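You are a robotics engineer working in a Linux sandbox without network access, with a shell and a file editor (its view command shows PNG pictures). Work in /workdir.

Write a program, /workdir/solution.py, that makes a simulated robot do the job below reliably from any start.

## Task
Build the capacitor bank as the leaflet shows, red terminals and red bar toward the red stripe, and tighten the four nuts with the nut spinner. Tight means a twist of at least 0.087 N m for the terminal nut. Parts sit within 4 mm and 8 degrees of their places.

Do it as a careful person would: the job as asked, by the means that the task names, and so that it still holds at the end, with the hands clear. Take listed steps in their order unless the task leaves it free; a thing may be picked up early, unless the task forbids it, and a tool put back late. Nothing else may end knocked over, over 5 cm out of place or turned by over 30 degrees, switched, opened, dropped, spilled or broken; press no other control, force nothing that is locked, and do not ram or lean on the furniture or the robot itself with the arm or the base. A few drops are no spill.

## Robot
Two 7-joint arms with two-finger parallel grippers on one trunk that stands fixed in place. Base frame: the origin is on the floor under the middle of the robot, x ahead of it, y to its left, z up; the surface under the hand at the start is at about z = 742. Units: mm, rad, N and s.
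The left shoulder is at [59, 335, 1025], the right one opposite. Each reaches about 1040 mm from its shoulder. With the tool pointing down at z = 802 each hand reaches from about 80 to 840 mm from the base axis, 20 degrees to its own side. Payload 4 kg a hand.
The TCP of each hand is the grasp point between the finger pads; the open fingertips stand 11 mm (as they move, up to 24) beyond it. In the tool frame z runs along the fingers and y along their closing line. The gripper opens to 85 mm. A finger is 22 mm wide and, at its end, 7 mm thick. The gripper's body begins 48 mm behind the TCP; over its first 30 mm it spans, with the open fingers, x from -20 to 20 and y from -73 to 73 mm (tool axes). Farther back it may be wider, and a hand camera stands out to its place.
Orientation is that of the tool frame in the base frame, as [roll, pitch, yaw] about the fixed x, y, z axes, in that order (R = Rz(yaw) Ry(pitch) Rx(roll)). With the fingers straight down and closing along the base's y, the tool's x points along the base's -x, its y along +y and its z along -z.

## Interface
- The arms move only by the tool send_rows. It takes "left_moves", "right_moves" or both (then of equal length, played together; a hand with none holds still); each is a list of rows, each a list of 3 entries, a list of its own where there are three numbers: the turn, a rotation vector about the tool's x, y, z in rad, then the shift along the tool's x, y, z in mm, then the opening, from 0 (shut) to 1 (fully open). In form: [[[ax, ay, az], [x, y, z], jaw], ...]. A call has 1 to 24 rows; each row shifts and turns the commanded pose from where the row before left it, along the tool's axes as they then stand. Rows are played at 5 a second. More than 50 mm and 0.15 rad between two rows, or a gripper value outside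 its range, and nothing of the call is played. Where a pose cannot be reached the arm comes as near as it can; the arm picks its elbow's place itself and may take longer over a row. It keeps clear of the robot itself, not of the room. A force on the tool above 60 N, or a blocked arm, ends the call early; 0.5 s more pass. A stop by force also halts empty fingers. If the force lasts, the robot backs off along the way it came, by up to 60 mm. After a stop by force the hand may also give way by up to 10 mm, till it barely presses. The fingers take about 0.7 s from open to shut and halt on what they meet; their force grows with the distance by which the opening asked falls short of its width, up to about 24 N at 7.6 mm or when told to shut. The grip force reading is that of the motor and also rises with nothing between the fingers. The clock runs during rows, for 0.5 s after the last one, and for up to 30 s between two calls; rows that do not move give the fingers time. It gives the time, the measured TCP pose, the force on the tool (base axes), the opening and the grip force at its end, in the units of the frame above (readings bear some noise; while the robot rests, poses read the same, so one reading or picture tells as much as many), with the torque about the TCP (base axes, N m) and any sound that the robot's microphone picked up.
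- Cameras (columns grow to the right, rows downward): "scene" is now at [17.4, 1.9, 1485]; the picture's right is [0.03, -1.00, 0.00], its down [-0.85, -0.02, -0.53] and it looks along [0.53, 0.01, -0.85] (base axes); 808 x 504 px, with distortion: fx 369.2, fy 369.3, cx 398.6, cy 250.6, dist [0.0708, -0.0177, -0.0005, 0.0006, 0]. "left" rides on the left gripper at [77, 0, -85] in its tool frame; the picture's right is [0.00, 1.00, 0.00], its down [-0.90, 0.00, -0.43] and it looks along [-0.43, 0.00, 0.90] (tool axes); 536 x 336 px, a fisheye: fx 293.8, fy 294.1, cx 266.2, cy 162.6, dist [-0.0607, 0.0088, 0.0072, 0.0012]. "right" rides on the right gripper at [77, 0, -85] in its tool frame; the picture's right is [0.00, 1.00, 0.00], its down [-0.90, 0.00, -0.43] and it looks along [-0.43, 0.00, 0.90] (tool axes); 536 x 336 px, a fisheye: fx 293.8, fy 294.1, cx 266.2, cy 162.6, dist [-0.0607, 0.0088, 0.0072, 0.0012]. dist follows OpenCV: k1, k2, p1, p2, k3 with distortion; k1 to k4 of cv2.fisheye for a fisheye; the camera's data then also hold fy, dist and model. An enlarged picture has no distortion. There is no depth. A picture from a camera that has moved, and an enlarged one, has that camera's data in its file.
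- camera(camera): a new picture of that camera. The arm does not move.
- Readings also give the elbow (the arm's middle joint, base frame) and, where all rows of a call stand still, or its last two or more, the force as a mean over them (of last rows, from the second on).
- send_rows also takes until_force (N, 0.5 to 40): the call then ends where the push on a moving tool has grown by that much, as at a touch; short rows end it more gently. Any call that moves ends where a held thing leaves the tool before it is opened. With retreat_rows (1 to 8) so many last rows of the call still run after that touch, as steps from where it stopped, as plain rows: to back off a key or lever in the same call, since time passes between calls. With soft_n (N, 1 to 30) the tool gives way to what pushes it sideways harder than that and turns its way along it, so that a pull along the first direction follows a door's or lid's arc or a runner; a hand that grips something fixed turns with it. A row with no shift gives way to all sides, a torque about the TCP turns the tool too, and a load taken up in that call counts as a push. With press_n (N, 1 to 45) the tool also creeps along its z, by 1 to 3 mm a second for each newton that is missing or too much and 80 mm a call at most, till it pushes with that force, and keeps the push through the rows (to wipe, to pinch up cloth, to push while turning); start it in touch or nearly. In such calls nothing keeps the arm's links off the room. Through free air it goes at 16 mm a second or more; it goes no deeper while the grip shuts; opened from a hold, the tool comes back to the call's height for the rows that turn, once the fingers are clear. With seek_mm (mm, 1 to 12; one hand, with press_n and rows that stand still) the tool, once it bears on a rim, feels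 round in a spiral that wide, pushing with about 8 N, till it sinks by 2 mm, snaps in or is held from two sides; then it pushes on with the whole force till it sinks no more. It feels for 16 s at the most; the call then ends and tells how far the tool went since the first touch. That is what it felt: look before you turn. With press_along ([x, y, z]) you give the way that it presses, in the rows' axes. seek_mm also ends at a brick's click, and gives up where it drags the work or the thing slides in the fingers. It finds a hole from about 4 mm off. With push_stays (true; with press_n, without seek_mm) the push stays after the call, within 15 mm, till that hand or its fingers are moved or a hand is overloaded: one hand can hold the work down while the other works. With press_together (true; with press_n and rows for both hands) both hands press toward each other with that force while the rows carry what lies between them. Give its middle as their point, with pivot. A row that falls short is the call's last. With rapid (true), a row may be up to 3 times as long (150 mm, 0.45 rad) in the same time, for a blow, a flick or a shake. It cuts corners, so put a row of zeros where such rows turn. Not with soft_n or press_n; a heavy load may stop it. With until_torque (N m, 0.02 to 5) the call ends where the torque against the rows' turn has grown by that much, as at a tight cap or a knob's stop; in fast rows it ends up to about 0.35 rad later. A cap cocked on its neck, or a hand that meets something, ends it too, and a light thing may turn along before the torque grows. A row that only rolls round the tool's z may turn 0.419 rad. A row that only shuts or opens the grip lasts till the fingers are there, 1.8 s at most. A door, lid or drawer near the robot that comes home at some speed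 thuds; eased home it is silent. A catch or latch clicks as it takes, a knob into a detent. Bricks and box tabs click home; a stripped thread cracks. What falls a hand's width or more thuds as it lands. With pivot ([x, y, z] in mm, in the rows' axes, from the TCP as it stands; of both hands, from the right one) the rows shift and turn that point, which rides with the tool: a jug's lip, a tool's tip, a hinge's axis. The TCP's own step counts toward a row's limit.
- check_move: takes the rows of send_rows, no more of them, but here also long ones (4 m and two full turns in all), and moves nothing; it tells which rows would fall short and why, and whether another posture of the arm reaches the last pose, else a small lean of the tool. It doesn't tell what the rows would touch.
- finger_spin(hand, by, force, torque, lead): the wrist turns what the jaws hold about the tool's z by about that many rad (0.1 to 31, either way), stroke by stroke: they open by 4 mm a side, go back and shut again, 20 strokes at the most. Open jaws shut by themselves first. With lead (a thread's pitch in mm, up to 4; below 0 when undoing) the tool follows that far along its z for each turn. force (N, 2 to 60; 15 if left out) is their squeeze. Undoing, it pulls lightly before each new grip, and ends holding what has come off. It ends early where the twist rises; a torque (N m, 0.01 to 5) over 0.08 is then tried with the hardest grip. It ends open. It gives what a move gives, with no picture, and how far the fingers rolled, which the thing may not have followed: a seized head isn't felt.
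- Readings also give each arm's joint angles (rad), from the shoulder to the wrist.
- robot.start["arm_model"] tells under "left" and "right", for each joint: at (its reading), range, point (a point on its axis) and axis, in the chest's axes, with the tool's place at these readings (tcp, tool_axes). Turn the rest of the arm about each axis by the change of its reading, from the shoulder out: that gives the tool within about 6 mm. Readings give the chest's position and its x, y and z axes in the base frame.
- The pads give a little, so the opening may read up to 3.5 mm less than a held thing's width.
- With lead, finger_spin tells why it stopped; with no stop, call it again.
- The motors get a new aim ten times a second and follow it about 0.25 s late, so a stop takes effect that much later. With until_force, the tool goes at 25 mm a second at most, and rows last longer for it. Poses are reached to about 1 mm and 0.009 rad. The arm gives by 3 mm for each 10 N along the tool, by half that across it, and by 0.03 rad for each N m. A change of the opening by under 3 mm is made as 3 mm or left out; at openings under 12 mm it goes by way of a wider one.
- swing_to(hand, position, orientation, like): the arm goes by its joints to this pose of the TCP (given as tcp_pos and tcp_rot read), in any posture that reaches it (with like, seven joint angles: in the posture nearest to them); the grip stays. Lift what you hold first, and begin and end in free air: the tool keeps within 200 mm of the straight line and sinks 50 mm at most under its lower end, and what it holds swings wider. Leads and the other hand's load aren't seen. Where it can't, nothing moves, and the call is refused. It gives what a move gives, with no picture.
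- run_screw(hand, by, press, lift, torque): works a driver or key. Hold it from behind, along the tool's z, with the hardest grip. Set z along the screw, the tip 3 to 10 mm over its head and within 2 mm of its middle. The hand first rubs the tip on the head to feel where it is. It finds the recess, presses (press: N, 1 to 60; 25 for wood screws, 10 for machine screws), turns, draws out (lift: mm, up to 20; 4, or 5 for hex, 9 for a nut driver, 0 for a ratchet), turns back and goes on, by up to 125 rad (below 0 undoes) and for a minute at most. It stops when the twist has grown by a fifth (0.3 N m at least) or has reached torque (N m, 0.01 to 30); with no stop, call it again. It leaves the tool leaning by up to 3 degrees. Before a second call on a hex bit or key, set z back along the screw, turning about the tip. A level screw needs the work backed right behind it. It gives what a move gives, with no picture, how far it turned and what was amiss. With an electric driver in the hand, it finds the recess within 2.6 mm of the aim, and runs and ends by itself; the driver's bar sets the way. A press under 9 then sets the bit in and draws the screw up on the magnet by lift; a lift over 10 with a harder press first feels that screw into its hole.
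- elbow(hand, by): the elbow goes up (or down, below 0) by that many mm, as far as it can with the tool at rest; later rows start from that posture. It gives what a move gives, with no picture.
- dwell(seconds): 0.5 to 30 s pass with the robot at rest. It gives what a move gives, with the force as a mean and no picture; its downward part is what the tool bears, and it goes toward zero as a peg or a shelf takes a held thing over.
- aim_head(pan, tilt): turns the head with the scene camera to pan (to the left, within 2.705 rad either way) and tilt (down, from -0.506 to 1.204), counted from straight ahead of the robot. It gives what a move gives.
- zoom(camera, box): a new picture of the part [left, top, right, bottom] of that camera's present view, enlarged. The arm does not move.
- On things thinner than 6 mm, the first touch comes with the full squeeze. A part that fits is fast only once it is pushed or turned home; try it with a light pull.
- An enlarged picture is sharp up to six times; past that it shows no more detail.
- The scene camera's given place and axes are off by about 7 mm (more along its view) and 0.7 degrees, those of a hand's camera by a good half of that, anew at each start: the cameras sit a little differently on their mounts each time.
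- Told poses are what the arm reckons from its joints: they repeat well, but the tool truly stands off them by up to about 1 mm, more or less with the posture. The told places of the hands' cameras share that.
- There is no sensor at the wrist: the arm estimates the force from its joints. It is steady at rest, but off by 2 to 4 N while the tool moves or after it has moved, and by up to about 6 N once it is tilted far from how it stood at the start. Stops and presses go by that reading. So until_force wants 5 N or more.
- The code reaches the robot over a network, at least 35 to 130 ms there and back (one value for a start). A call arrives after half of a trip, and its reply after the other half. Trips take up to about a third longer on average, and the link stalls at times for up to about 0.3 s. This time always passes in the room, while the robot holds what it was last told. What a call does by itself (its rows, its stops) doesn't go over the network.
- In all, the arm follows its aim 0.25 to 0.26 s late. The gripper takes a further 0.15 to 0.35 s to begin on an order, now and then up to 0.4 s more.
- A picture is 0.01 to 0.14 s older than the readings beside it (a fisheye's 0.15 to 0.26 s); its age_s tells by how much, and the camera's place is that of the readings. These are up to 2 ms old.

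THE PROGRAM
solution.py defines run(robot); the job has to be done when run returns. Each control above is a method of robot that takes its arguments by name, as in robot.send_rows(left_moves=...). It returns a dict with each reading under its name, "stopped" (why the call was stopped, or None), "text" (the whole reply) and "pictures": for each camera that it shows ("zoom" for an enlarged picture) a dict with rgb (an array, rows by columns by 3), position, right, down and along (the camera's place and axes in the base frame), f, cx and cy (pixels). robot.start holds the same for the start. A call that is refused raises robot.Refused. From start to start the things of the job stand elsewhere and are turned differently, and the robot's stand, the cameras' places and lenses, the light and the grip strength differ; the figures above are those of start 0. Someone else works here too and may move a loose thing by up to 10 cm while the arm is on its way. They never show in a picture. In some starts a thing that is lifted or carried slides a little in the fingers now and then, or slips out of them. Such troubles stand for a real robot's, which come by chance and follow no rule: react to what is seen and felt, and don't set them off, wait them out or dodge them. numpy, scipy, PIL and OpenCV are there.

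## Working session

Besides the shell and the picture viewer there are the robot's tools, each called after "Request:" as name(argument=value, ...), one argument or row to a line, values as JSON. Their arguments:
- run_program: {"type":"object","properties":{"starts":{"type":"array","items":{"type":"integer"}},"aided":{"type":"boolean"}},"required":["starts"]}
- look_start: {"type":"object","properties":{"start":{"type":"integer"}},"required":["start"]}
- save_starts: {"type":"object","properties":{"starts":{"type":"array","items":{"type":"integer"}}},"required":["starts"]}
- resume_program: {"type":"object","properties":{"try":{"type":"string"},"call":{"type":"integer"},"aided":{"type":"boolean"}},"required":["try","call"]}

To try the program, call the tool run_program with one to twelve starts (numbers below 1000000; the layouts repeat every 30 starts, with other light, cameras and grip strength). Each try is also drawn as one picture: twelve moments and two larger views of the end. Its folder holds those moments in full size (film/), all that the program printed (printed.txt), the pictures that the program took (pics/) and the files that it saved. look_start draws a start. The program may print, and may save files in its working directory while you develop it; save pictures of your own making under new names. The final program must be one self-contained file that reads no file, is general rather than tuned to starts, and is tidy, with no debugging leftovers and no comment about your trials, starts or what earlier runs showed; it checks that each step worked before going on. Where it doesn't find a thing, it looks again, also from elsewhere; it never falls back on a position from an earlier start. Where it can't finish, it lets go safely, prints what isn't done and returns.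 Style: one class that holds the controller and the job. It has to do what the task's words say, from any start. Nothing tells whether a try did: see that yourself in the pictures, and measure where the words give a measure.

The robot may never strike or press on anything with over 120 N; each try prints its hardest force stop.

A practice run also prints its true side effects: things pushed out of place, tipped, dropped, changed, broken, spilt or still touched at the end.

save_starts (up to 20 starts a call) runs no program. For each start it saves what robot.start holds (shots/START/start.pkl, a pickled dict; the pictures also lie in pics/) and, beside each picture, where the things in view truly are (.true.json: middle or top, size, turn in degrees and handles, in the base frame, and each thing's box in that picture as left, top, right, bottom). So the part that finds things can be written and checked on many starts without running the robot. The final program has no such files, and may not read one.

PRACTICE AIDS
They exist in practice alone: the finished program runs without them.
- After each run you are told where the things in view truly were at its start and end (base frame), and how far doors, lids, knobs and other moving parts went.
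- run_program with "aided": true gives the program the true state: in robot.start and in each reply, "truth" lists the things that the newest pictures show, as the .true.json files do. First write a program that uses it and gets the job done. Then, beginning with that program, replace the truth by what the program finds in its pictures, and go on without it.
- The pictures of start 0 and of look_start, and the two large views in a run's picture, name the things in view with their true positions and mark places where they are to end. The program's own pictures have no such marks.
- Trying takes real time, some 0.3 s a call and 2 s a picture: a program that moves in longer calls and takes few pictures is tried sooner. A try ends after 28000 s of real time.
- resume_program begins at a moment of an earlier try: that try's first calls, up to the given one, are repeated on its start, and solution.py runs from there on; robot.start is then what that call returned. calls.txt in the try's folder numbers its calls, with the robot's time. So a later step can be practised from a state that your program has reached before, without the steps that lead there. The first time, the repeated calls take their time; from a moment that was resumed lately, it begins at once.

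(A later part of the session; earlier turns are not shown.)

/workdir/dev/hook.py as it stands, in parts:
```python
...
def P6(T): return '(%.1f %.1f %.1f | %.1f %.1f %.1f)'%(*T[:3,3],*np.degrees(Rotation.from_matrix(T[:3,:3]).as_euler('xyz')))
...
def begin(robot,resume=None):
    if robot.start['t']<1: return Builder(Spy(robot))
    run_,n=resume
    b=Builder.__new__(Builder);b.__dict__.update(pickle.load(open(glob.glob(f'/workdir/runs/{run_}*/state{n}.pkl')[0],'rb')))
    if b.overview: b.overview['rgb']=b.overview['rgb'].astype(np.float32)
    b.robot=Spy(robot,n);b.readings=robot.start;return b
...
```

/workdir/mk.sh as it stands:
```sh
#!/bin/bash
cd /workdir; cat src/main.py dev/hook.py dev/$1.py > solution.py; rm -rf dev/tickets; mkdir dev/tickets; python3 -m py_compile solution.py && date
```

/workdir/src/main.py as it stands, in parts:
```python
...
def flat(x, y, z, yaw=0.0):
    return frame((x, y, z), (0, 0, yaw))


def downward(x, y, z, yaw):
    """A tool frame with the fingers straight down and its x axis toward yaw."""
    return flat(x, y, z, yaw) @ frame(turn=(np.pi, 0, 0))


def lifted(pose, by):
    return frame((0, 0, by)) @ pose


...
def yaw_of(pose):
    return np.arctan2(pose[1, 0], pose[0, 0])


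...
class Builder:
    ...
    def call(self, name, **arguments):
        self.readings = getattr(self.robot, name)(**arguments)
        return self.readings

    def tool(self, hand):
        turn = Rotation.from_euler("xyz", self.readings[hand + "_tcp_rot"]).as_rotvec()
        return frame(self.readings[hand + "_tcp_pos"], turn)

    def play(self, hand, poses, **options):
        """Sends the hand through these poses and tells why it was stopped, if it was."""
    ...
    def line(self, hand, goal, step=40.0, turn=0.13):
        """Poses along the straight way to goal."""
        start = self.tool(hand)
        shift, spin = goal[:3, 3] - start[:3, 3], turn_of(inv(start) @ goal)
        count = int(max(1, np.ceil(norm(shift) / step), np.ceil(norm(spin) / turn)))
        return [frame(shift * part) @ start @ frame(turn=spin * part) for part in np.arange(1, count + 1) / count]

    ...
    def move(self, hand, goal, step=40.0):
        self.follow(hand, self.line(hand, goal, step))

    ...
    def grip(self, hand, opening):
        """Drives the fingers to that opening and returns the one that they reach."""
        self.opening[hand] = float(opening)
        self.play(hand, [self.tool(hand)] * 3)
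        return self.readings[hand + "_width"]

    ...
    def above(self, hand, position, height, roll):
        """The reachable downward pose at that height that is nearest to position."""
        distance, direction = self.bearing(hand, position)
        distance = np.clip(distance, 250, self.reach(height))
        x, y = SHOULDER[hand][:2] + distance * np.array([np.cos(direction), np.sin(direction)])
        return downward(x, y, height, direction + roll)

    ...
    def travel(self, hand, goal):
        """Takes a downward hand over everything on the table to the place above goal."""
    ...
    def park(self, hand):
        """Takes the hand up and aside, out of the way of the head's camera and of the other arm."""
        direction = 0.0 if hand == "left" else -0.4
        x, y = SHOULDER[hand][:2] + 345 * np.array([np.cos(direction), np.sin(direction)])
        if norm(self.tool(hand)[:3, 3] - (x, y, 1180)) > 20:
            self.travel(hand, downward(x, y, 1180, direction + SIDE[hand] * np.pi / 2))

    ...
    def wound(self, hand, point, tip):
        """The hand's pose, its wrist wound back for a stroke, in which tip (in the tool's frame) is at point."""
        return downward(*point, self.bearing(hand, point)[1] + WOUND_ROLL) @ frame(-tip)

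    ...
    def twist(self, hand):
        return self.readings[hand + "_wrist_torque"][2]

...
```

```bash
cd /workdir; ls runs/015* runs/016* | head -30; for f in runs/01[56]*/log.txt; do echo $f; cut -c1-200 $f | head -40; done; sed -n 1,30p runs/017_start43/printed.txt | cut -c1-200
```

```text
runs/015_start43:
calls.txt
film
film.png
log.txt
printed.txt
solution.py

runs/016_start43:
calls.txt
film
film.png
log.txt
printed.txt
solution.py
runs/015_start43/log.txt
press 4
0.00 F [-1.2, 3.5, 4.0] T [0.15, -0.01, -0.1] tip [ 0.4  1.  -0.1] P(435,51,756|-93) C(434,20,795|-97) C(437,82,795|-101) B(435,51,838|86) r(424,53,846|-94) b(446,49,846|87) n(426,84,837|-11) n(444,19
0.00 F [-1.2, 2.4, 3.6] T [0.29, -0.05, -0.09] tip [0.1 0.5 0.2] P(435,51,756|-93) C(434,20,795|-97) C(437,82,795|-101) B(435,51,838|86) r(424,52,846|-93) b(446,49,846|87) n(426,84,838|-11) n(444,19,8
0.10 F [-1.5, 3.2, 2.6] T [0.28, -0.21, -0.04] tip [-0.3  0.3  0.1] P(435,51,756|-93) C(434,20,795|-97) C(437,82,795|-101) B(435,51,838|86) r(424,52,846|-93) b(446,49,846|87) n(426,83,838|-17) n(444,1
0.20 F [-2.2, 1.8, 2.9] T [0.41, -0.12, -0.1] tip [-0.2 -0.3  0.1] P(435,51,756|-93) C(434,20,795|-97) C(437,82,795|-101) B(435,51,838|86) r(424,52,846|-93) b(446,49,846|87) n(426,83,838|-22) n(444,19
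0.30 F [-0.2, 1.9, 0.7] T [0.19, -0.03, 0.01] tip [-0.2 -0.3  0.1] P(435,51,756|-93) C(434,20,795|-97) C(437,82,795|-101) B(435,51,838|86) r(424,52,846|-94) b(446,49,846|87) n(426,84,838|-28) n(444,19
0.40 F [-1.3, 0.8, 2.8] T [0.24, -0.09, -0.05] tip [-0.4 -0.4  0. ] P(435,51,756|-93) C(433,20,795|-97) C(437,82,795|-101) B(435,51,838|86) r(424,52,846|-93) b(446,50,846|87) n(426,84,837|-33) n(444,1
0.50 F [-1.8, 1.2, 3.7] T [0.29, 0.12, 0.11] tip [-0.2 -0.3  0. ] P(435,51,756|-93) C(433,20,795|-97) C(437,82,795|-101) B(435,51,838|86) r(424,52,846|-94) b(446,49,846|87) n(426,84,837|-39) n(444,19,
0.55 F [-1.7, 1.9, 0.9] T [0.08, -0.02, -0.01] tip [-0.3 -0.4  0. ] P(435,51,756|-93) C(433,20,795|-97) C(437,82,795|-101) B(435,51,838|86) r(424,52,846|-94) b(446,49,846|87) n(426,84,837|-42) n(444,1
0.60 F [-1.5, 3.2, 3.2] T [0.2, 0.22, 0.06] tip [ 0.3 -0.1  0. ] P(435,51,756|-93) C(433,20,795|-97) C(437,82,795|-102) B(435,51,838|85) r(424,52,846|-94) b(446,49,846|86) n(426,84,838|-44) n(444,19,8
0.65 F [-1.3, 1.4, 3.5] T [0.21, 0.16, 0.03] tip [-0.   0.2  0.1] P(435,51,756|-93) C(433,20,795|-97) C(437,82,795|-102) B(435,52,838|85) r(424,53,846|-95) b(446,50,846|86) n(427,84,838|-48) n(443,19,
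0.70 F [-0.3, 1.8, 1.7] T [-0.06, 0.03, 0.02] tip [0.3 0.2 0. ] P(435,51,756|-93) C(433,20,795|-97) C(437,82,795|-102) B(435,52,838|85) r(424,53,846|-95) b(446,50,846|86) n(427,84,838|-50) n(443,19,84
0.75 F [-1.2, 1.1, 1.9] T [0.39, -0.07, 0.04] tip [0.2 0.2 0.3] P(435,51,756|-93) C(433,20,795|-97) C(437,82,795|-103) B(435,51,838|85) r(424,53,846|-95) b(446,49,846|85) n(427,84,838|-53) n(443,19,84
0.80 F [-1.2, 0.8, 3.9] T [0.32, -0.08, -0.06] tip [0.4 0.6 0.1] P(435,51,756|-93) C(433,20,795|-97) C(437,82,795|-103) B(435,52,838|85) r(424,53,846|-95) b(446,50,846|85) n(427,84,838|-56) n(443,19,8
0.85 F [-0.6, 2.8, 3.5] T [0.52, -0.05, 0.02] tip [0.3 0.8 0. ] P(435,51,756|-93) C(433,20,795|-97) C(437,82,795|-103) B(435,51,838|85) r(423,53,846|-95) b(446,49,846|85) n(426,84,838|-59) n(443,19,84
0.90 F [-0.2, 3.3, 3.8] T [0.36, -0.01, 0.03] tip [-0.3 -0.2  0.4] P(435,51,756|-93) C(432,20,795|-98) C(437,81,795|-103) B(434,51,838|84) r(423,52,846|-96) b(446,49,847|85) n(426,84,838|-62) n(442,18
0.95 F [-1.0, 2.3, 3.7] T [0.52, -0.16, 0.02] tip [-0.4 -0.1  0.4] P(435,51,756|-93) C(432,20,795|-98) C(437,81,795|-103) B(434,51,838|84) r(423,52,846|-96) b(445,49,847|85) n(426,84,838|-64) n(442,19
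1.00 F [-0.4, 2.7, 3.5] T [0.47, 0.04, -0.06] tip [0.1 0.  0.5] P(435,51,756|-93) C(432,20,795|-98) C(437,81,795|-104) B(434,51,838|84) r(423,53,846|-96) b(446,49,847|84) n(427,84,838|-67) n(442,19,84
1.05 F [-0.7, 3.7, 2.2] T [0.37, -0.11, 0.1] tip [ 0.6 -0.2  0.6] P(435,51,756|-93) C(432,20,795|-98) C(437,81,795|-104) B(434,51,838|83) r(423,53,847|-97) b(446,49,847|84) n(427,84,838|-70) n(442,19,
1.10 F [0.1, 2.4, 2.6] T [0.35, -0.18, 0.08] tip [0.2 0.6 0.2] P(435,51,756|-93) C(432,20,795|-97) C(437,81,795|-104) B(434,51,838|83) r(423,53,846|-97) b(445,49,847|84) n(427,84,838|-73) n(441,19,843
1.15 F [0.5, 2.6, 3.6] T [0.55, 0.09, 0.19] tip [0.2 0.5 0.2] P(435,51,756|-93) C(432,20,795|-97) C(437,81,795|-104) B(434,51,838|83) r(423,53,846|-97) b(445,49,847|84) n(427,84,838|-76) n(441,19,844|
1.20 F [0.3, 3.0, 3.6] T [0.63, 0.01, 0.14] tip [0.3 0.6 0.2] P(435,51,756|-93) C(432,20,796|-97) C(437,81,795|-104) B(434,51,839|83) r(423,53,846|-97) b(445,49,847|84) n(427,84,838|-79) n(441,19,844|
1.25 F [0.0, 2.4, 2.2] T [0.73, -0.1, 0.18] tip [0.3 0.4 0.3] P(435,51,756|-93) C(432,20,796|-97) C(437,81,795|-105) B(434,51,839|83) r(423,53,847|-97) b(445,49,847|83) n(427,84,838|-82) n(441,19,844|
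1.30 F [0.7, 3.7, 2.4] T [0.7, -0.13, 0.13] tip [-0.1  0.7  0.2] P(435,51,756|-93) C(431,20,796|-97) C(437,81,795|-105) B(434,51,839|83) r(422,53,847|-97) b(445,49,847|83) n(427,84,838|-85) n(441,19,8
1.35 F [1.3, 4.2, 2.5] T [0.71, -0.09, 0.13] tip [-0.1  0.3  0.3] P(435,51,756|-93) C(431,20,796|-97) C(437,81,795|-105) B(434,51,839|82) r(423,53,847|-98) b(445,49,847|83) n(427,84,838|-87) n(440,19,
1.40 F [1.0, 4.0, 2.2] T [0.68, -0.19, 0.17] tip [-0.4  0.4  0.6] P(435,51,756|-93) C(431,20,796|-97) C(437,81,795|-105) B(433,51,839|82) r(422,53,847|-98) b(445,49,847|83) n(427,84,838|-90) n(440,19,
1.45 F [-0.1, 5.2, 4.0] T [0.61, -0.13, 0.07] tip [-0.2  0.1  0.7] P(435,51,756|-93) C(431,20,796|-97) C(437,81,795|-106) B(433,51,839|82) r(422,53,847|-98) b(445,49,847|83) n(427,84,838|-93) n(440,19
1.50 F [-0.1, 5.9, 3.4] T [0.56, -0.09, 0.03] tip [0.1 0.3 0.9] P(435,51,756|-93) C(431,20,796|-97) C(437,81,795|-107) B(433,51,839|80) r(422,53,847|-100) b(445,49,847|81) n(427,84,838|-96) n(439,20,8
1.55 F [0.5, 5.4, 4.0] T [0.6, 0.09, 0.19] tip [0.8 0.6 1. ] P(435,51,756|-93) C(430,20,796|-97) C(437,81,795|-108) B(433,51,840|79) r(422,53,847|-101) b(444,49,848|80) n(428,84,838|-99) n(438,20,845|
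1.60 F [1.6, 5.4, 2.3] T [0.66, -0.23, 0.19] tip [ 0.6 -0.3  1.1] P(435,50,756|-93) C(430,20,796|-98) C(437,80,795|-109) B(432,50,840|79) r(422,53,847|-101) b(444,48,848|80) n(428,84,838|-102) n(437,1
1.65 F [1.3, 4.6, 3.9] T [0.74, -0.21, 0.14] tip [ 0.7 -0.   1.1] P(435,50,756|-93) C(430,20,796|-98) C(438,80,795|-109) B(432,50,840|79) r(422,53,847|-101) b(444,48,848|79) n(428,84,838|-105) n(437,1
1.70 F [2.1, 3.8, 3.5] T [0.7, -0.36, 0.21] tip [ 0.4 -0.7  0.9] P(434,49,756|-94) C(429,19,797|-98) C(437,79,795|-109) B(432,50,840|78) r(422,52,847|-102) b(444,47,848|79) n(428,83,838|-108) n(437,19
1.75 F [1.3, 4.7, 2.1] T [0.54, -0.28, 0.26] tip [ 0.4 -0.6  0.9] P(434,49,756|-94) C(429,19,797|-98) C(437,79,795|-109) B(432,50,840|78) r(422,52,847|-102) b(444,47,848|79) n(428,83,838|-110) n(437,1
1.80 F [1.7, 5.2, 3.2] T [0.31, -0.46, 0.16] tip [ 0.3 -0.5  0.8] P(434,49,756|-94) C(429,19,797|-98) C(438,79,795|-110) B(432,50,840|78) r(422,52,847|-102) b(444,47,848|79) n(428,83,838|-113) n(437,1
1.85 F [2.1, 4.9, 3.8] T [0.26, -0.44, 0.2] tip [ 0.4 -0.5  0.9] P(434,49,756|-94) C(429,19,797|-98) C(437,79,795|-110) B(432,50,840|78) r(422,52,847|-102) b(444,47,848|79) n(428,83,838|-116) n(436,18
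P(434,49,756|-94) C(433,19,795|-98) C(437,84,800|-107) B(434,56,845|82) r(422,61,853|-99) b(446,51,851|86) n(427,91,842|-113) n(443,19,843|20) s(425,84,976|87)
runs/016_start43/log.txt
press 15
0.00 F [-1.5, 3.7, 12.3] T [0.22, 0.14, -0.06] tip [ 0.5  0.8 -0.2] P(435,51,756|-93) C(434,20,795|-97) C(437,82,795|-102) B(435,51,838|86) r(424,53,846|-94) b(446,49,846|87) n(444,19,843|21) s(423,83
0.00 F [-1.9, 3.8, 12.9] T [0.21, 0.2, -0.06] tip [ 0.6  0.6 -0.2] P(435,51,756|-93) C(434,20,795|-97) C(437,82,795|-101) B(435,51,838|86) r(424,53,846|-94) b(446,49,846|87) n(444,19,843|21) s(423,83,
0.10 F [-2.3, 4.5, 13.5] T [0.09, -0.01, -0.07] tip [ 0.4 -0.7 -0.1] P(435,51,756|-93) C(434,20,795|-97) C(437,82,795|-101) B(435,51,838|86) r(424,53,846|-94) b(446,49,846|87) n(444,19,843|21) s(423,8
0.20 F [-2.3, 2.9, 13.5] T [0.27, 0.01, -0.08] tip [ 0.1 -0.8  0. ] P(435,51,756|-93) C(433,20,795|-97) C(437,82,795|-101) B(435,51,838|86) r(424,53,846|-94) b(446,49,846|87) n(444,19,843|21) s(423,83
0.30 F [-0.9, 2.7, 12.9] T [0.11, 0.06, -0.07] tip [ 0.4 -0.9  0. ] P(435,51,756|-93) C(433,20,795|-97) C(437,82,795|-101) B(435,51,838|86) r(424,53,846|-94) b(446,49,846|87) n(444,19,843|21) s(423,83
0.40 F [-1.8, 0.1, 12.6] T [-0.02, -0.01, -0.03] tip [-0.1 -0.6  0. ] P(435,51,756|-93) C(433,20,795|-97) C(437,82,795|-102) B(435,51,838|86) r(424,53,846|-94) b(446,50,846|87) n(444,19,843|21) s(423,
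0.50 F [-1.7, 1.2, 15.3] T [0.17, -0.03, 0.12] tip [ 0.2 -0.7 -0.1] P(435,51,756|-93) C(433,20,795|-97) C(437,82,795|-102) B(435,51,838|86) r(424,53,846|-94) b(446,49,846|87) n(444,19,843|21) s(423,84
0.55 F [-0.7, 1.2, 12.3] T [-0.03, -0.09, 0.06] tip [-0.3 -0.7 -0.3] P(435,51,756|-93) C(433,20,795|-97) C(437,82,795|-102) B(435,52,838|86) r(424,53,846|-94) b(446,50,846|86) n(444,19,843|21) s(423,8
0.60 F [-0.7, 1.9, 14.7] T [-0.13, 0.08, 0.08] tip [-0.3 -0.5  0. ] P(435,51,756|-93) C(433,20,795|-97) C(437,82,795|-102) B(435,52,838|86) r(424,53,846|-94) b(446,50,846|86) n(444,19,843|21) s(423,84
0.65 F [-0.4, 0.1, 13.1] T [-0.1, 0.11, 0.03] tip [-0.1 -0.6  0.1] P(435,51,756|-93) C(433,20,795|-97) C(437,82,795|-102) B(435,52,838|85) r(424,53,846|-94) b(446,50,846|86) n(444,19,843|21) s(423,85,
0.70 F [-0.7, 1.0, 13.7] T [-0.19, 0.33, 0.0] tip [-0.3 -0.4  0. ] P(435,51,756|-93) C(433,20,795|-97) C(437,82,795|-102) B(435,52,838|85) r(424,53,846|-94) b(446,50,846|86) n(444,19,843|21) s(423,85,
0.75 F [-1.2, -0.7, 12.9] T [-0.07, 0.1, 0.03] tip [-0.4 -0.5  0. ] P(435,51,756|-93) C(433,20,795|-97) C(437,82,795|-102) B(435,52,838|85) r(423,53,846|-95) b(446,50,846|86) n(443,19,843|21) s(423,85
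0.80 F [-2.1, -1.5, 13.4] T [-0.15, 0.15, -0.04] tip [-0.4 -0.   0. ] P(435,51,756|-93) C(433,20,795|-97) C(437,82,795|-102) B(435,52,838|85) r(423,53,846|-95) b(446,50,846|86) n(443,19,843|21) s(424,
0.85 F [-2.0, -0.1, 13.1] T [-0.19, 0.2, 0.07] tip [-0.1  0.   0.1] P(435,51,756|-93) C(433,20,795|-98) C(437,82,795|-103) B(435,52,838|85) r(423,53,846|-95) b(446,50,846|85) n(443,19,843|20) s(424,85
0.90 F [-1.0, -1.0, 12.9] T [-0.11, 0.12, 0.0] tip [-0.2  0.2  0.1] P(435,51,756|-93) C(432,20,795|-98) C(437,82,795|-103) B(435,52,838|84) r(423,53,846|-96) b(446,50,846|85) n(443,19,843|20) s(424,86
0.95 F [-1.7, -1.7, 12.9] T [0.13, 0.06, 0.11] tip [ 0.   0.8 -0.1] P(435,51,756|-93) C(432,20,795|-98) C(437,82,795|-103) B(434,52,838|84) r(423,54,846|-96) b(445,50,846|85) n(442,19,843|20) s(424,86
1.00 F [-1.6, -1.0, 13.0] T [0.05, 0.22, -0.04] tip [-0.1  1.  -0.1] P(435,51,756|-93) C(432,20,795|-98) C(437,82,795|-103) B(434,52,838|84) r(423,54,846|-96) b(445,50,847|85) n(442,19,843|20) s(424,8
1.05 F [-2.0, 1.6, 13.2] T [0.03, 0.21, 0.09] tip [ 0.1  0.8 -0.1] P(435,51,756|-93) C(432,21,795|-98) C(437,82,795|-103) B(434,52,838|84) r(423,54,846|-96) b(445,50,847|84) n(442,19,843|20) s(424,86,
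1.10 F [-1.8, 1.7, 14.7] T [0.29, 0.08, 0.12] tip [-0.1  0.9 -0.1] P(435,51,756|-93) C(432,21,795|-97) C(437,82,795|-103) B(434,52,838|84) r(423,54,846|-96) b(445,50,847|84) n(442,19,843|20) s(424,86,
1.15 F [-1.2, 1.4, 12.8] T [0.29, 0.27, 0.06] tip [ 0.1  0.7 -0.1] P(435,51,756|-93) C(432,21,795|-97) C(437,82,795|-103) B(434,52,838|84) r(423,54,846|-96) b(445,50,847|84) n(442,19,843|21) s(425,87,
1.20 F [-1.4, 1.9, 14.6] T [0.51, 0.35, 0.12] tip [-0.1  0.7  0. ] P(435,51,756|-93) C(432,21,795|-97) C(437,82,795|-104) B(434,52,838|84) r(423,54,846|-96) b(445,50,847|84) n(442,19,843|21) s(424,87,
1.25 F [-2.6, 2.7, 16.0] T [0.7, 0.18, 0.1] tip [0.4 0.8 0. ] P(435,51,756|-93) C(432,21,795|-97) C(437,82,795|-104) B(434,52,838|84) r(423,54,846|-96) b(445,50,847|84) n(442,19,843|21) s(425,86,950|1
1.30 F [-1.2, 3.4, 14.1] T [0.41, 0.13, 0.11] tip [0.4 0.8 0.1] P(435,51,756|-93) C(432,21,795|-97) C(437,82,795|-104) B(434,52,838|84) r(423,53,846|-96) b(445,50,847|84) n(442,19,843|21) s(425,86,950
1.35 F [-0.8, 3.5, 14.1] T [0.49, 0.31, 0.18] tip [-0.2  0.9 -0.1] P(435,51,756|-93) C(432,21,795|-97) C(437,82,795|-104) B(434,52,838|84) r(423,53,846|-96) b(445,50,847|84) n(442,19,843|21) s(425,87,
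1.40 F [-1.0, 4.8, 13.8] T [0.47, 0.19, 0.24] tip [-0.   0.8  0.1] P(435,51,756|-93) C(432,20,795|-97) C(437,82,795|-104) B(434,52,838|84) r(423,53,846|-96) b(445,50,847|84) n(442,19,843|21) s(425,87,
1.45 F [-1.5, 5.3, 13.5] T [0.49, 0.04, 0.17] tip [-0.   0.7  0.1] P(435,51,756|-93) C(432,20,795|-97) C(437,82,795|-104) B(434,52,838|84) r(423,53,846|-97) b(445,50,847|84) n(442,19,843|21) s(425,86,
1.50 F [-2.1, 6.3, 13.9] T [0.37, 0.24, 0.25] tip [0.2 0.7 0. ] P(435,51,756|-93) C(432,20,795|-97) C(437,82,795|-104) B(434,52,838|84) r(423,53,846|-97) b(445,50,847|84) n(442,19,843|21) s(425,86,950
1.55 F [-1.7, 5.3, 14.3] T [0.53, 0.1, 0.26] tip [0.1 1.  0.1] P(435,51,756|-93) C(432,20,795|-97) C(437,82,795|-104) B(434,52,838|84) r(423,53,846|-97) b(445,50,847|84) n(442,19,843|21) s(425,87,950|
1.60 F [-1.5, 6.0, 14.1] T [0.69, 0.08, 0.29] tip [0.  0.5 0.1] P(435,51,756|-93) C(432,20,795|-97) C(437,82,795|-104) B(434,52,838|84) r(423,53,846|-97) b(445,49,847|84) n(441,19,843|21) s(426,87,950
1.65 F [-1.1, 4.9, 14.8] T [1.09, 0.04, 0.17] tip [ 0.   0.2 -0.1] P(435,51,756|-93) C(432,20,795|-97) C(437,82,795|-104) B(434,52,838|84) r(423,53,846|-97) b(445,49,847|84) n(441,19,843|21) s(426,86,
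1.70 F [-1.3, 4.4, 13.4] T [0.85, -0.03, 0.24] tip [ 0.1 -0.1 -0.1] P(435,51,756|-93) C(432,20,795|-97) C(437,82,795|-104) B(434,52,838|83) r(423,53,846|-97) b(445,49,847|84) n(441,19,843|21) s(426,86
1.75 F [-1.8, 5.4, 12.2] T [0.75, -0.06, 0.33] tip [0.3 0.  0. ] P(435,51,756|-93) C(432,20,795|-97) C(437,82,795|-104) B(434,52,838|83) r(423,53,846|-97) b(445,49,847|84) n(441,19,844|21) s(426,87,95
1.80 F [-1.7, 6.8, 14.1] T [0.67, -0.07, 0.32] tip [0.2 0.1 0. ] P(435,51,756|-93) C(432,20,796|-97) C(437,82,795|-104) B(434,51,838|83) r(423,53,846|-97) b(445,49,847|84) n(441,19,844|21) s(426,86,95
1.85 F [-1.5, 6.1, 14.1] T [0.66, -0.01, 0.13] tip [ 1.  -0.3  0. ] P(435,51,756|-93) C(432,20,796|-97) C(437,82,795|-104) B(434,51,838|83) r(423,53,846|-97) b(445,49,847|83) n(441,19,844|21) s(426,86
P(435,51,756|-93) C(433,20,795|-97) C(437,82,795|-100) B(435,52,838|86) r(424,53,846|-93) b(447,51,846|87) n(444,19,843|21) s(425,82,974|88)
   [376] fit nut q=0.57 (425.8 83.6 841.2 | 0.0 0.0 33.4) d=(0.0 0.7 -0.0 | 0.0 0.0 7.1)
   [376] fit nut q=1.00 (425.5 83.6 841.3 | 0.0 0.0 54.9) d=(0.1 0.9 0.1 | 0.0 0.0 8.6)
[376 t818 r44] sees left (426.1 82.9 1040.3 | 180.0 0.0 114.5) [nut 1] -> True
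   [380] fit spinner q=0.81 (459.2 10.8 1009.5 | 132.7 89.6 157.2) d=(0.4 0.1 0.3 | 0.0 0.1 0.1)
[380 t821 r50] check_hold left -> True (0.1 0.3 60.4 | -44.9 -89.9 -45.1) [  0.29   0.15 194.66]
[389 t835 r88] stroke w0.5 L(0.9 0.4 -5.7) T(0.8 1.0 -6.7)@1.56! 0.26 0.16 0.21 idle -0.05 elbow [189.9, 281.1, 1421.9] 
[389 t835 r88] tighten left 1 -> None

   [400] fit spinner q=0.88 (422.6 13.1 1030.1 | 93.6 89.8 -6.1) d=(-0.1 0.1 -0.0 | -0.0 0.1 0.1)
[400 t858 r136] check_hold left -> True (0.3 0.3 60.3 | -45.5 -89.7 -44.5) [  0.78  -0.24 194.56]
solution.py:1331: UserWarning: Gimbal lock detected. Setting third angle to zero since it is not possible to uniquely determine all angles.
  print(f'[{self.robot.n} t{self.robot.t:.0f} r{real()-T0:.0f}] {name}',*[d(x) for x in a if not isinstance(x,dict)],'->',d(r),*(['F',self.readings[h+'_force'],'w',self.readings[h+'_width']] if h and 
[402 t863 r146] lower right (420.0 0.0 1030.0 | -80.0 90.0 0.0) -> -0.10 F [1.6, -0.9, 0.7] w 56.0
[404 t866 r151] grip right 0 -> 27.20 F [1.1, -1.6, 0.2] w 27.2
[405 t867 r153] grip left 56 -> 56.40 F [-0.9, 1.7, 0.5] w 56.4
[406 t869 r156] hand_over right (0.0 0.0 13.5 | 180.0 0.0 0.0) 27 -> None
   [416] fit spinner q=0.92 (485.4 -267.4 781.4 | -0.2 3.6 13.0) d=(-0.0 -0.4 -3.0 | -0.0 1.4 0.1)
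[416 t892 r199] check_hold right -> True (-0.0 0.4 16.5 | 180.0 -1.4 -0.1) [134.22   0.2   19.83]
[418 t895 r203] lower right (485.9 -266.1 767.7 | 180.0 0.8 12.8) 6 -> 0.46 F [-1.4, 0.2, 0.0] w 27.2
[419 t897 r205] grip right 50 -> 50.00 F [-1.9, 0.2, -0.1] w 50.0
[420 t898 r206] let_go right 50 -> None
[420 t898 r206] put_down right (485.8 -266.6 754.2 | -0.0 2.2 12.9) -> None
[420 t898 r206] return_spinner left -> None
=== MARK returned call 421 t 899.1
   [427] fit holder q=0.96 (550.9 106.5 741.7 | 0.0 0.0 -79.2) d=(0.5 -1.3 -0.2 | 0.0 0.0 0.8)
[427 t914 r228] sight left holder [551.05 106.17 741.57] -> True
   [429] fit nut q=0.30 (539.3 169.1 757.7 | 0.0 0.0 -92.0) d=(-0.7 0.3 -0.0 | 0.0 0.0 -12.7)
   [429] fit nut q=0.37 (539.5 169.0 757.7 | 0.0 0.0 -103.2) d=(-0.7 0.3 -0.0 | 0.0 0.0 -3.9)
   [431] fit nut q=0.27 (547.2 127.0 757.7 | 0.0 0.0 -74.4) d=(0.2 0.2 -0.0 | 0.0 0.0 4.9)
   [431] fit nut q=0.30 (547.3 127.3 757.7 | 0.0 0.0 -57.7) d=(0.0 0.4 -0.0 | 0.0 0.0 1.4)
```

```bash
cd /workdir; cat > dev/x9.py <<'E'
QUIET=True
def run(robot):
    b=begin(robot);h='left';out=open('log.txt','w');f=lambda L:' '.join('%.2f'%x for x in L)
    try:
        b.park('right');S=b.wound(h,np.array([430,60,1040.]),np.zeros(3));b.travel(h,S);b.move(h,S)
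        at=lambda a:S@flat(0,0,0,a)
        def seq(tag,angles,n=2,**o):
            L=[]
            for a in angles: b.play(h,b.line(h,at(a))+[at(a)]*(n-1),**o);L.append(b.twist(h))
            print(tag,'sd %.3f mean %.3f |'%(np.std(L),np.mean(L)),f(L),file=out)
        seq('still',[0]*8)
        L=[]
        for k in range(5): b.call('dwell',seconds=1+k);L.append(b.twist(h))
        print('dwell',f(L),file=out)
        seq('fine',np.arange(1,17)*.01)
        seq('0.04',.2+np.arange(1,17)*.04)
        seq('0.04 again',.2+np.arange(1,17)*.04)
        seq('to and fro',[1,1.04]*8)
        L=[]
        for k in range(12): b.play(h,[lifted(at(1.04),k%2)]*2);L.append(b.twist(h))
        print('jiggle sd %.3f'%np.std(L),f(L),file=out)
        seq('range',np.arange(0,5.3,.4),1);seq('range again',np.arange(0,5.3,.4),1);seq('back',np.arange(0,5.3,.4)[::-1],1)
        for tq in(.1,.15,.22):
          L=[]
          for k in range(3):
            s=b.play(h,[at(a) for a in np.arange(1,40)*.13],until_torque=tq);a=(yaw_of(S)-yaw_of(b.tool(h))+.3)%(2*np.pi)-.3
            L.append('%.2f%s(%.2f)'%(a,'!' if s else '',b.twist(h)));b.play(h,[at(x) for x in np.linspace(a,0,16)[1:]])
          print('until',tq,*L,file=out)
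        print('closed',b.grip(h,0),b.grip(h,0),file=out)
        b.travel(h,b.above(h,np.array([300,335,0]),960,0.))
        for z in(960,900):
          for r in(250,235,220,205,190,175,160):
            G=downward(59+r,335,z,0.);b.play(h,b.line(h,G));print('near',z,r,P6(inv(G)@b.tool(h)),b.readings[h+'_joint angles'],file=out)
    except Exception: traceback.print_exc(file=sys.stdout)
E
./mk.sh x9
```

```text
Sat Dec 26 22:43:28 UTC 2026
```

Request:
run_program(
  starts=[61,43,92,123,94,35],
)

```text
start 61: the program ran to its end; ended at 342 s after 179 calls; force stops 0; side effects: none; picture: runs/020_start61/film.png
truly, at the start (base frame, mm): capacitor clamp plate middle [405.0, 76.0, 756.0], turned -100.0 degrees; brown stud capacitor middle [432.0, 217.0, 790.0], turned 10.0 degrees; brown stud capacitor middle [265.0, 259.0, 790.0], turned 57.0 degrees; cream insulating barrier middle [484.0, 313.0, 753.0], turned -86.0 degrees; red bus bar middle [277.0, 156.0, 755.0], turned 65.0 degrees; blue bus bar middle [324.0, -80.0, 755.0], turned 133.0 degrees; terminal nut middle [551.0, 65.0, 760.0], turned -84.0 degrees; terminal nut middle [556.0, 23.0, 760.0], turned -84.0 degrees; terminal nut middle [560.0, -18.0, 760.0], turned -84.0 degrees; terminal nut middle [565.0, -60.0, 760.0], turned -84.0 degrees; nut spinner middle [495.0, -202.0, 757.0], turned -7.0 degrees; wooden peg holder middle [558.0, 3.0, 752.0], turned -84.0 degrees; capacitor bank leaflet middle [744.0, 23.0, 874.0], turned -86.0 degrees; tested charger middle [632.0, -400.0, 786.0], turned -90.0 degrees; yellow test lead middle [395.0, -373.0, 744.0]; green test lead middle [285.0, -373.0, 744.0]
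truly, at the end (base frame, mm): capacitor clamp plate middle [405.0, 76.0, 756.0], turned -100.0 degrees; brown stud capacitor middle [432.0, 217.0, 790.0], turned 10.0 degrees; brown stud capacitor middle [265.0, 259.0, 790.0], turned 57.0 degrees; cream insulating barrier middle [484.0, 313.0, 753.0], turned -86.0 degrees; red bus bar middle [277.0, 156.0, 755.0], turned 65.0 degrees; blue bus bar middle [324.0, -80.0, 755.0], turned 133.0 degrees; terminal nut middle [551.0, 65.0, 760.0], turned -84.0 degrees; terminal nut middle [556.0, 23.0, 760.0], turned -84.0 degrees; terminal nut middle [560.0, -18.0, 760.0], turned -84.0 degrees; terminal nut middle [565.0, -60.0, 760.0], turned -84.0 degrees; yellow banana plug middle [372.0, -522.0, 748.0], turned -91.0 degrees; yellow banana plug middle [417.0, -522.0, 748.0], turned -90.0 degrees; green banana plug middle [307.0, -522.0, 748.0], turned -90.0 degrees; yellow test lead middle [395.0, -373.0, 744.0]; green banana plug middle [262.0, -522.0, 748.0], turned -91.0 degrees
[162 t320 r330] grip left 0 -> 0.00 F [1.2, -1.3, -0.3] w 0.0
[163 t321 r331] grip left 0 -> 0.00 F [1.2, -1.3, -0.3] w 0.0

start 43: the program ran to its end; ended at 337 s after 180 calls; force stops 0; side effects: none; picture: runs/020_start43/film.png
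truly, at the start (base frame, mm): capacitor clamp plate middle [434.0, 52.0, 756.0], turned -93.0 degrees; brown stud capacitor middle [418.0, 186.0, 790.0], turned 77.0 degrees; brown stud capacitor middle [463.0, -147.0, 790.0], turned -149.0 degrees; cream insulating barrier middle [293.0, 33.0, 753.0], turned 124.0 degrees; red bus bar middle [586.0, -70.0, 755.0], turned 146.0 degrees; blue bus bar middle [396.0, -147.0, 755.0], turned 79.0 degrees; terminal nut middle [539.0, 168.0, 760.0], turned -79.0 degrees; terminal nut middle [547.0, 127.0, 760.0], turned -79.0 degrees; terminal nut middle [555.0, 86.0, 760.0], turned -79.0 degrees; terminal nut middle [563.0, 44.0, 760.0], turned -79.0 degrees; wooden peg holder middle [551.0, 106.0, 752.0], turned -79.0 degrees; nut spinner middle [506.0, -262.0, 757.0], turned 13.0 degrees; capacitor bank leaflet middle [756.0, 58.0, 874.0], turned -94.0 degrees; yellow test lead middle [395.0, -423.0, 744.0]; green test lead middle [285.0, -423.0, 744.0]
truly, at the end (base frame, mm): capacitor clamp plate middle [434.0, 52.0, 756.0], turned -93.0 degrees; brown stud capacitor middle [418.0, 186.0, 790.0], turned 77.0 degrees; brown stud capacitor middle [463.0, -147.0, 790.0], turned -149.0 degrees; cream insulating barrier middle [293.0, 33.0, 753.0], turned 124.0 degrees; red bus bar middle [586.0, -70.0, 755.0], turned 146.0 degrees; blue bus bar middle [396.0, -147.0, 755.0], turned 79.0 degrees; terminal nut middle [539.0, 168.0, 760.0], turned -79.0 degrees; terminal nut middle [547.0, 127.0, 760.0], turned -79.0 degrees; terminal nut middle [555.0, 86.0, 760.0], turned -79.0 degrees; terminal nut middle [563.0, 44.0, 760.0], turned -79.0 degrees; wooden peg holder middle [551.0, 106.0, 752.0], turned -79.0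 degrees; yellow test lead middle [395.0, -423.0, 744.0]; yellow banana plug middle [372.0, -572.0, 748.0], turned -91.0 degrees; yellow banana plug middle [417.0, -572.0, 748.0], turned -90.0 degrees; green test lead middle [285.0, -423.0, 744.0]; green banana plug middle [307.0, -572.0, 748.0], turned -90.0 degrees
[163 t316 r327] grip left 0 -> 0.00 F [-1.4, -0.4, -0.3] w 0.0
[164 t317 r329] grip left 0 -> 0.00 F [-1.4, -0.4, -0.3] w 0.0

start 92: the program ran to its end; ended at 323 s after 177 calls; force stops 0; side effects: none; picture: runs/020_start92/film.png
truly, at the start (base frame, mm): capacitor clamp plate middle [399.0, 156.0, 756.0], turned 94.0 degrees; brown stud capacitor middle [575.0, 232.0, 790.0], turned 165.0 degrees; brown stud capacitor middle [361.0, 316.0, 790.0], turned -159.0 degrees; cream insulating barrier middle [275.0, 126.0, 753.0], turned 67.0 degrees; red bus bar middle [418.0, -23.0, 755.0], turned 11.0 degrees; blue bus bar middle [490.0, -67.0, 755.0], turned 96.0 degrees; terminal nut middle [531.0, 148.0, 760.0], turned -95.0 degrees; terminal nut middle [527.0, 106.0, 760.0], turned -95.0 degrees; terminal nut middle [524.0, 64.0, 760.0], turned -95.0 degrees; terminal nut middle [520.0, 22.0, 760.0], turned -95.0 degrees; nut spinner middle [334.0, -73.0, 757.0], turned 0.0 degrees; wooden peg holder middle [525.0, 85.0, 752.0], turned -95.0 degrees; capacitor bank leaflet middle [754.0, 146.0, 874.0], turned -84.0 degrees
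truly, at the end (base frame, mm): capacitor clamp plate middle [399.0, 156.0, 756.0], turned 94.0 degrees; brown stud capacitor middle [575.0, 232.0, 790.0], turned 165.0 degrees; brown stud capacitor middle [361.0, 316.0, 790.0], turned -159.0 degrees; cream insulating barrier middle [275.0, 126.0, 753.0], turned 67.0 degrees; red bus bar middle [418.0, -23.0, 755.0], turned 11.0 degrees; blue bus bar middle [490.0, -67.0, 755.0], turned 96.0 degrees; terminal nut middle [531.0, 148.0, 760.0], turned -95.0 degrees; terminal nut middle [527.0, 106.0, 760.0], turned -95.0 degrees; terminal nut middle [524.0, 64.0, 760.0], turned -95.0 degrees; terminal nut middle [520.0, 22.0, 760.0], turned -95.0 degrees; wooden peg holder middle [525.0, 85.0, 752.0], turned -95.0 degrees; yellow banana plug middle [372.0, -522.0, 748.0], turned -91.0 degrees; yellow banana plug middle [417.0, -522.0, 748.0], turned -90.0 degrees; green banana plug middle [307.0, -522.0, 748.0], turned -90.0 degrees; yellow test lead middle [395.0, -373.0, 744.0]; green banana plug middle [262.0, -522.0, 748.0], turned -91.0 degrees
[160 t301 r313] grip left 0 -> 0.00 F [-0.2, -0.1, -1.4] w 0.0
[161 t302 r315] grip left 0 -> 0.00 F [-0.2, -0.1, -1.7] w 0.0

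start 123: the program ran to its end; ended at 294 s after 176 calls; force stops 0; side effects: none; picture: runs/020_start123/film.png
truly, at the start (base frame, mm): capacitor clamp plate middle [543.0, 170.0, 756.0], turned 159.0 degrees; brown stud capacitor middle [338.0, -100.0, 790.0], turned -147.0 degrees; brown stud capacitor middle [366.0, 200.0, 790.0], turned -5.0 degrees; cream insulating barrier middle [578.0, -191.0, 753.0], turned 168.0 degrees; red bus bar middle [436.0, -162.0, 755.0], turned 81.0 degrees; blue bus bar middle [336.0, -18.0, 755.0], turned -165.0 degrees; terminal nut middle [452.0, 45.0, 760.0], turned -75.0 degrees; terminal nut middle [463.0, 5.0, 760.0], turned -75.0 degrees; terminal nut middle [474.0, -36.0, 760.0], turned -75.0 degrees; terminal nut middle [485.0, -76.0, 760.0], turned -75.0 degrees; wooden peg holder middle [468.0, -15.0, 752.0], turned -75.0 degrees; nut spinner middle [389.0, -275.0, 757.0], turned 4.0 degrees; capacitor bank leaflet middle [794.0, 10.0, 874.0], turned -95.0 degrees; yellow test lead middle [445.0, -473.0, 744.0]
truly, at the end (base frame, mm): capacitor clamp plate middle [543.0, 170.0, 756.0], turned 159.0 degrees; brown stud capacitor middle [338.0, -100.0, 790.0], turned -147.0 degrees; brown stud capacitor middle [366.0, 200.0, 790.0], turned -5.0 degrees; cream insulating barrier middle [578.0, -191.0, 753.0], turned 168.0 degrees; red bus bar middle [436.0, -162.0, 755.0], turned 81.0 degrees; blue bus bar middle [336.0, -18.0, 755.0], turned -165.0 degrees; terminal nut middle [452.0, 45.0, 760.0], turned -75.0 degrees; terminal nut middle [463.0, 5.0, 760.0], turned -75.0 degrees; terminal nut middle [474.0, -36.0, 760.0], turned -75.0 degrees; terminal nut middle [485.0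, -76.0, 760.0], turned -75.0 degrees; green test lead middle [335.0, -473.0, 744.0]; yellow test lead middle [445.0, -473.0, 744.0]
[159 t274 r273] grip left 0 -> 0.00 F [-0.6, 0.1, 1.0] w 0.0
[160 t275 r274] grip left 0 -> 0.00 F [-0.6, 0.1, 1.0] w 0.0

start 94: the program ran to its end; ended at 309 s after 177 calls; force stops 0; side effects: none; picture: runs/020_start94/film.png
truly, at the start (base frame, mm): capacitor clamp plate middle [446.0, 252.0, 756.0], turned -111.0 degrees; brown stud capacitor middle [325.0, 103.0, 790.0], turned -77.0 degrees; brown stud capacitor middle [352.0, -97.0, 790.0], turned 126.0 degrees; cream insulating barrier middle [447.0, -158.0, 753.0], turned 90.0 degrees; red bus bar middle [578.0, -65.0, 755.0], turned 123.0 degrees; blue bus bar middle [260.0, -126.0, 755.0], turned 91.0 degrees; terminal nut middle [485.0, 47.0, 760.0], turned -91.0 degrees; terminal nut middle [485.0, 5.0, 760.0], turned -91.0 degrees; terminal nut middle [484.0, -37.0, 760.0], turned -91.0 degrees; terminal nut middle [483.0, -79.0, 760.0], turned -91.0 degrees; nut spinner middle [421.0, -260.0, 757.0], turned -5.0 degrees; wooden peg holder middle [484.0, -16.0, 752.0], turned -91.0 degrees; capacitor bank leaflet middle [759.0, 32.0, 874.0], turned -89.0 degrees; tested charger middle [632.0, -450.0, 786.0], turned -90.0 degrees; yellow test lead middle [395.0, -423.0, 744.0]
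truly, at the end (base frame, mm): capacitor clamp plate middle [446.0, 252.0, 756.0], turned -111.0 degrees; brown stud capacitor middle [325.0, 103.0, 790.0], turned -77.0 degrees; brown stud capacitor middle [352.0, -97.0, 790.0], turned 126.0 degrees; cream insulating barrier middle [447.0, -158.0, 753.0], turned 90.0 degrees; red bus bar middle [578.0, -65.0, 755.0], turned 123.0 degrees; blue bus bar middle [260.0, -126.0, 755.0], turned 91.0 degrees; terminal nut middle [485.0, 47.0, 760.0], turned -91.0 degrees; terminal nut middle [485.0, 5.0, 760.0], turned -91.0 degrees; terminal nut middle [484.0, -37.0, 760.0], turned -91.0 degrees; terminal nut middle [483.0, -79.0, 760.0], turned -91.0 degrees; yellow test lead middle [395.0, -423.0, 744.0]; yellow banana plug middle [372.0, -572.0, 748.0], turned -90.0 degrees; yellow banana plug middle [418.0, -572.0, 748.0], turned -90.0 degrees; green test lead middle [285.0, -423.0, 744.0]; green banana plug middle [308.0, -572.0, 748.0], turned -90.0 degrees
[160 t288 r289] grip left 0 -> 0.00 F [1.0, 0.8, 0.5] w 0.0
[161 t289 r291] grip left 0 -> 0.00 F [0.9, 0.7, 0.5] w 0.0

start 35: the program ran to its end; ended at 345 s after 180 calls; force stops 0; side effects: none; picture: runs/020_start35/film.png
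truly, at the start (base frame, mm): capacitor clamp plate middle [401.0, -86.0, 756.0], turned -76.0 degrees; brown stud capacitor middle [557.0, 9.0, 790.0], turned -108.0 degrees; brown stud capacitor middle [516.0, -113.0, 790.0], turned -12.0 degrees; cream insulating barrier middle [595.0, -201.0, 753.0], turned -14.0 degrees; red bus bar middle [529.0, 118.0, 755.0], turned 172.0 degrees; blue bus bar middle [379.0, -341.0, 755.0], turned 112.0 degrees; terminal nut middle [638.0, 79.0, 760.0], turned -94.0 degrees; terminal nut middle [635.0, 37.0, 760.0], turned -94.0 degrees; terminal nut middle [633.0, -5.0, 760.0], turned -94.0 degrees; terminal nut middle [630.0, -46.0, 760.0], turned -94.0 degrees; nut spinner middle [564.0, -356.0, 757.0], turned 9.0 degrees; wooden peg holder middle [634.0, 16.0, 752.0], turned -94.0 degrees; capacitor bank leaflet middle [857.0, 28.0, 874.0], turned -90.0 degrees; yellow test lead middle [495.0, -523.0, 744.0]; green test lead middle [385.0, -523.0, 744.0]
truly, at the end (base frame, mm): capacitor clamp plate middle [401.0, -86.0, 756.0], turned -76.0 degrees; brown stud capacitor middle [557.0, 9.0, 790.0], turned -108.0 degrees; brown stud capacitor middle [516.0, -113.0, 790.0], turned -12.0 degrees; cream insulating barrier middle [595.0, -201.0, 753.0], turned -14.0 degrees; red bus bar middle [529.0, 118.0, 755.0], turned 172.0 degrees; blue bus bar middle [379.0, -341.0, 755.0], turned 112.0 degrees; terminal nut middle [635.0, 37.0, 760.0], turned -94.0 degrees; terminal nut middle [633.0, -5.0, 760.0], turned -94.0 degrees; terminal nut middle [630.0, -46.0, 760.0], turned -94.0 degrees; green test lead middle [385.0, -523.0, 744.0]
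[163 t322 r337] grip left 0 -> 0.00 F [1.5, 0.9, 1.1] w 0.0
[164 t323 r338] grip left 0 -> 0.00 F [1.5, 0.9, 1.1] w 0.0
```

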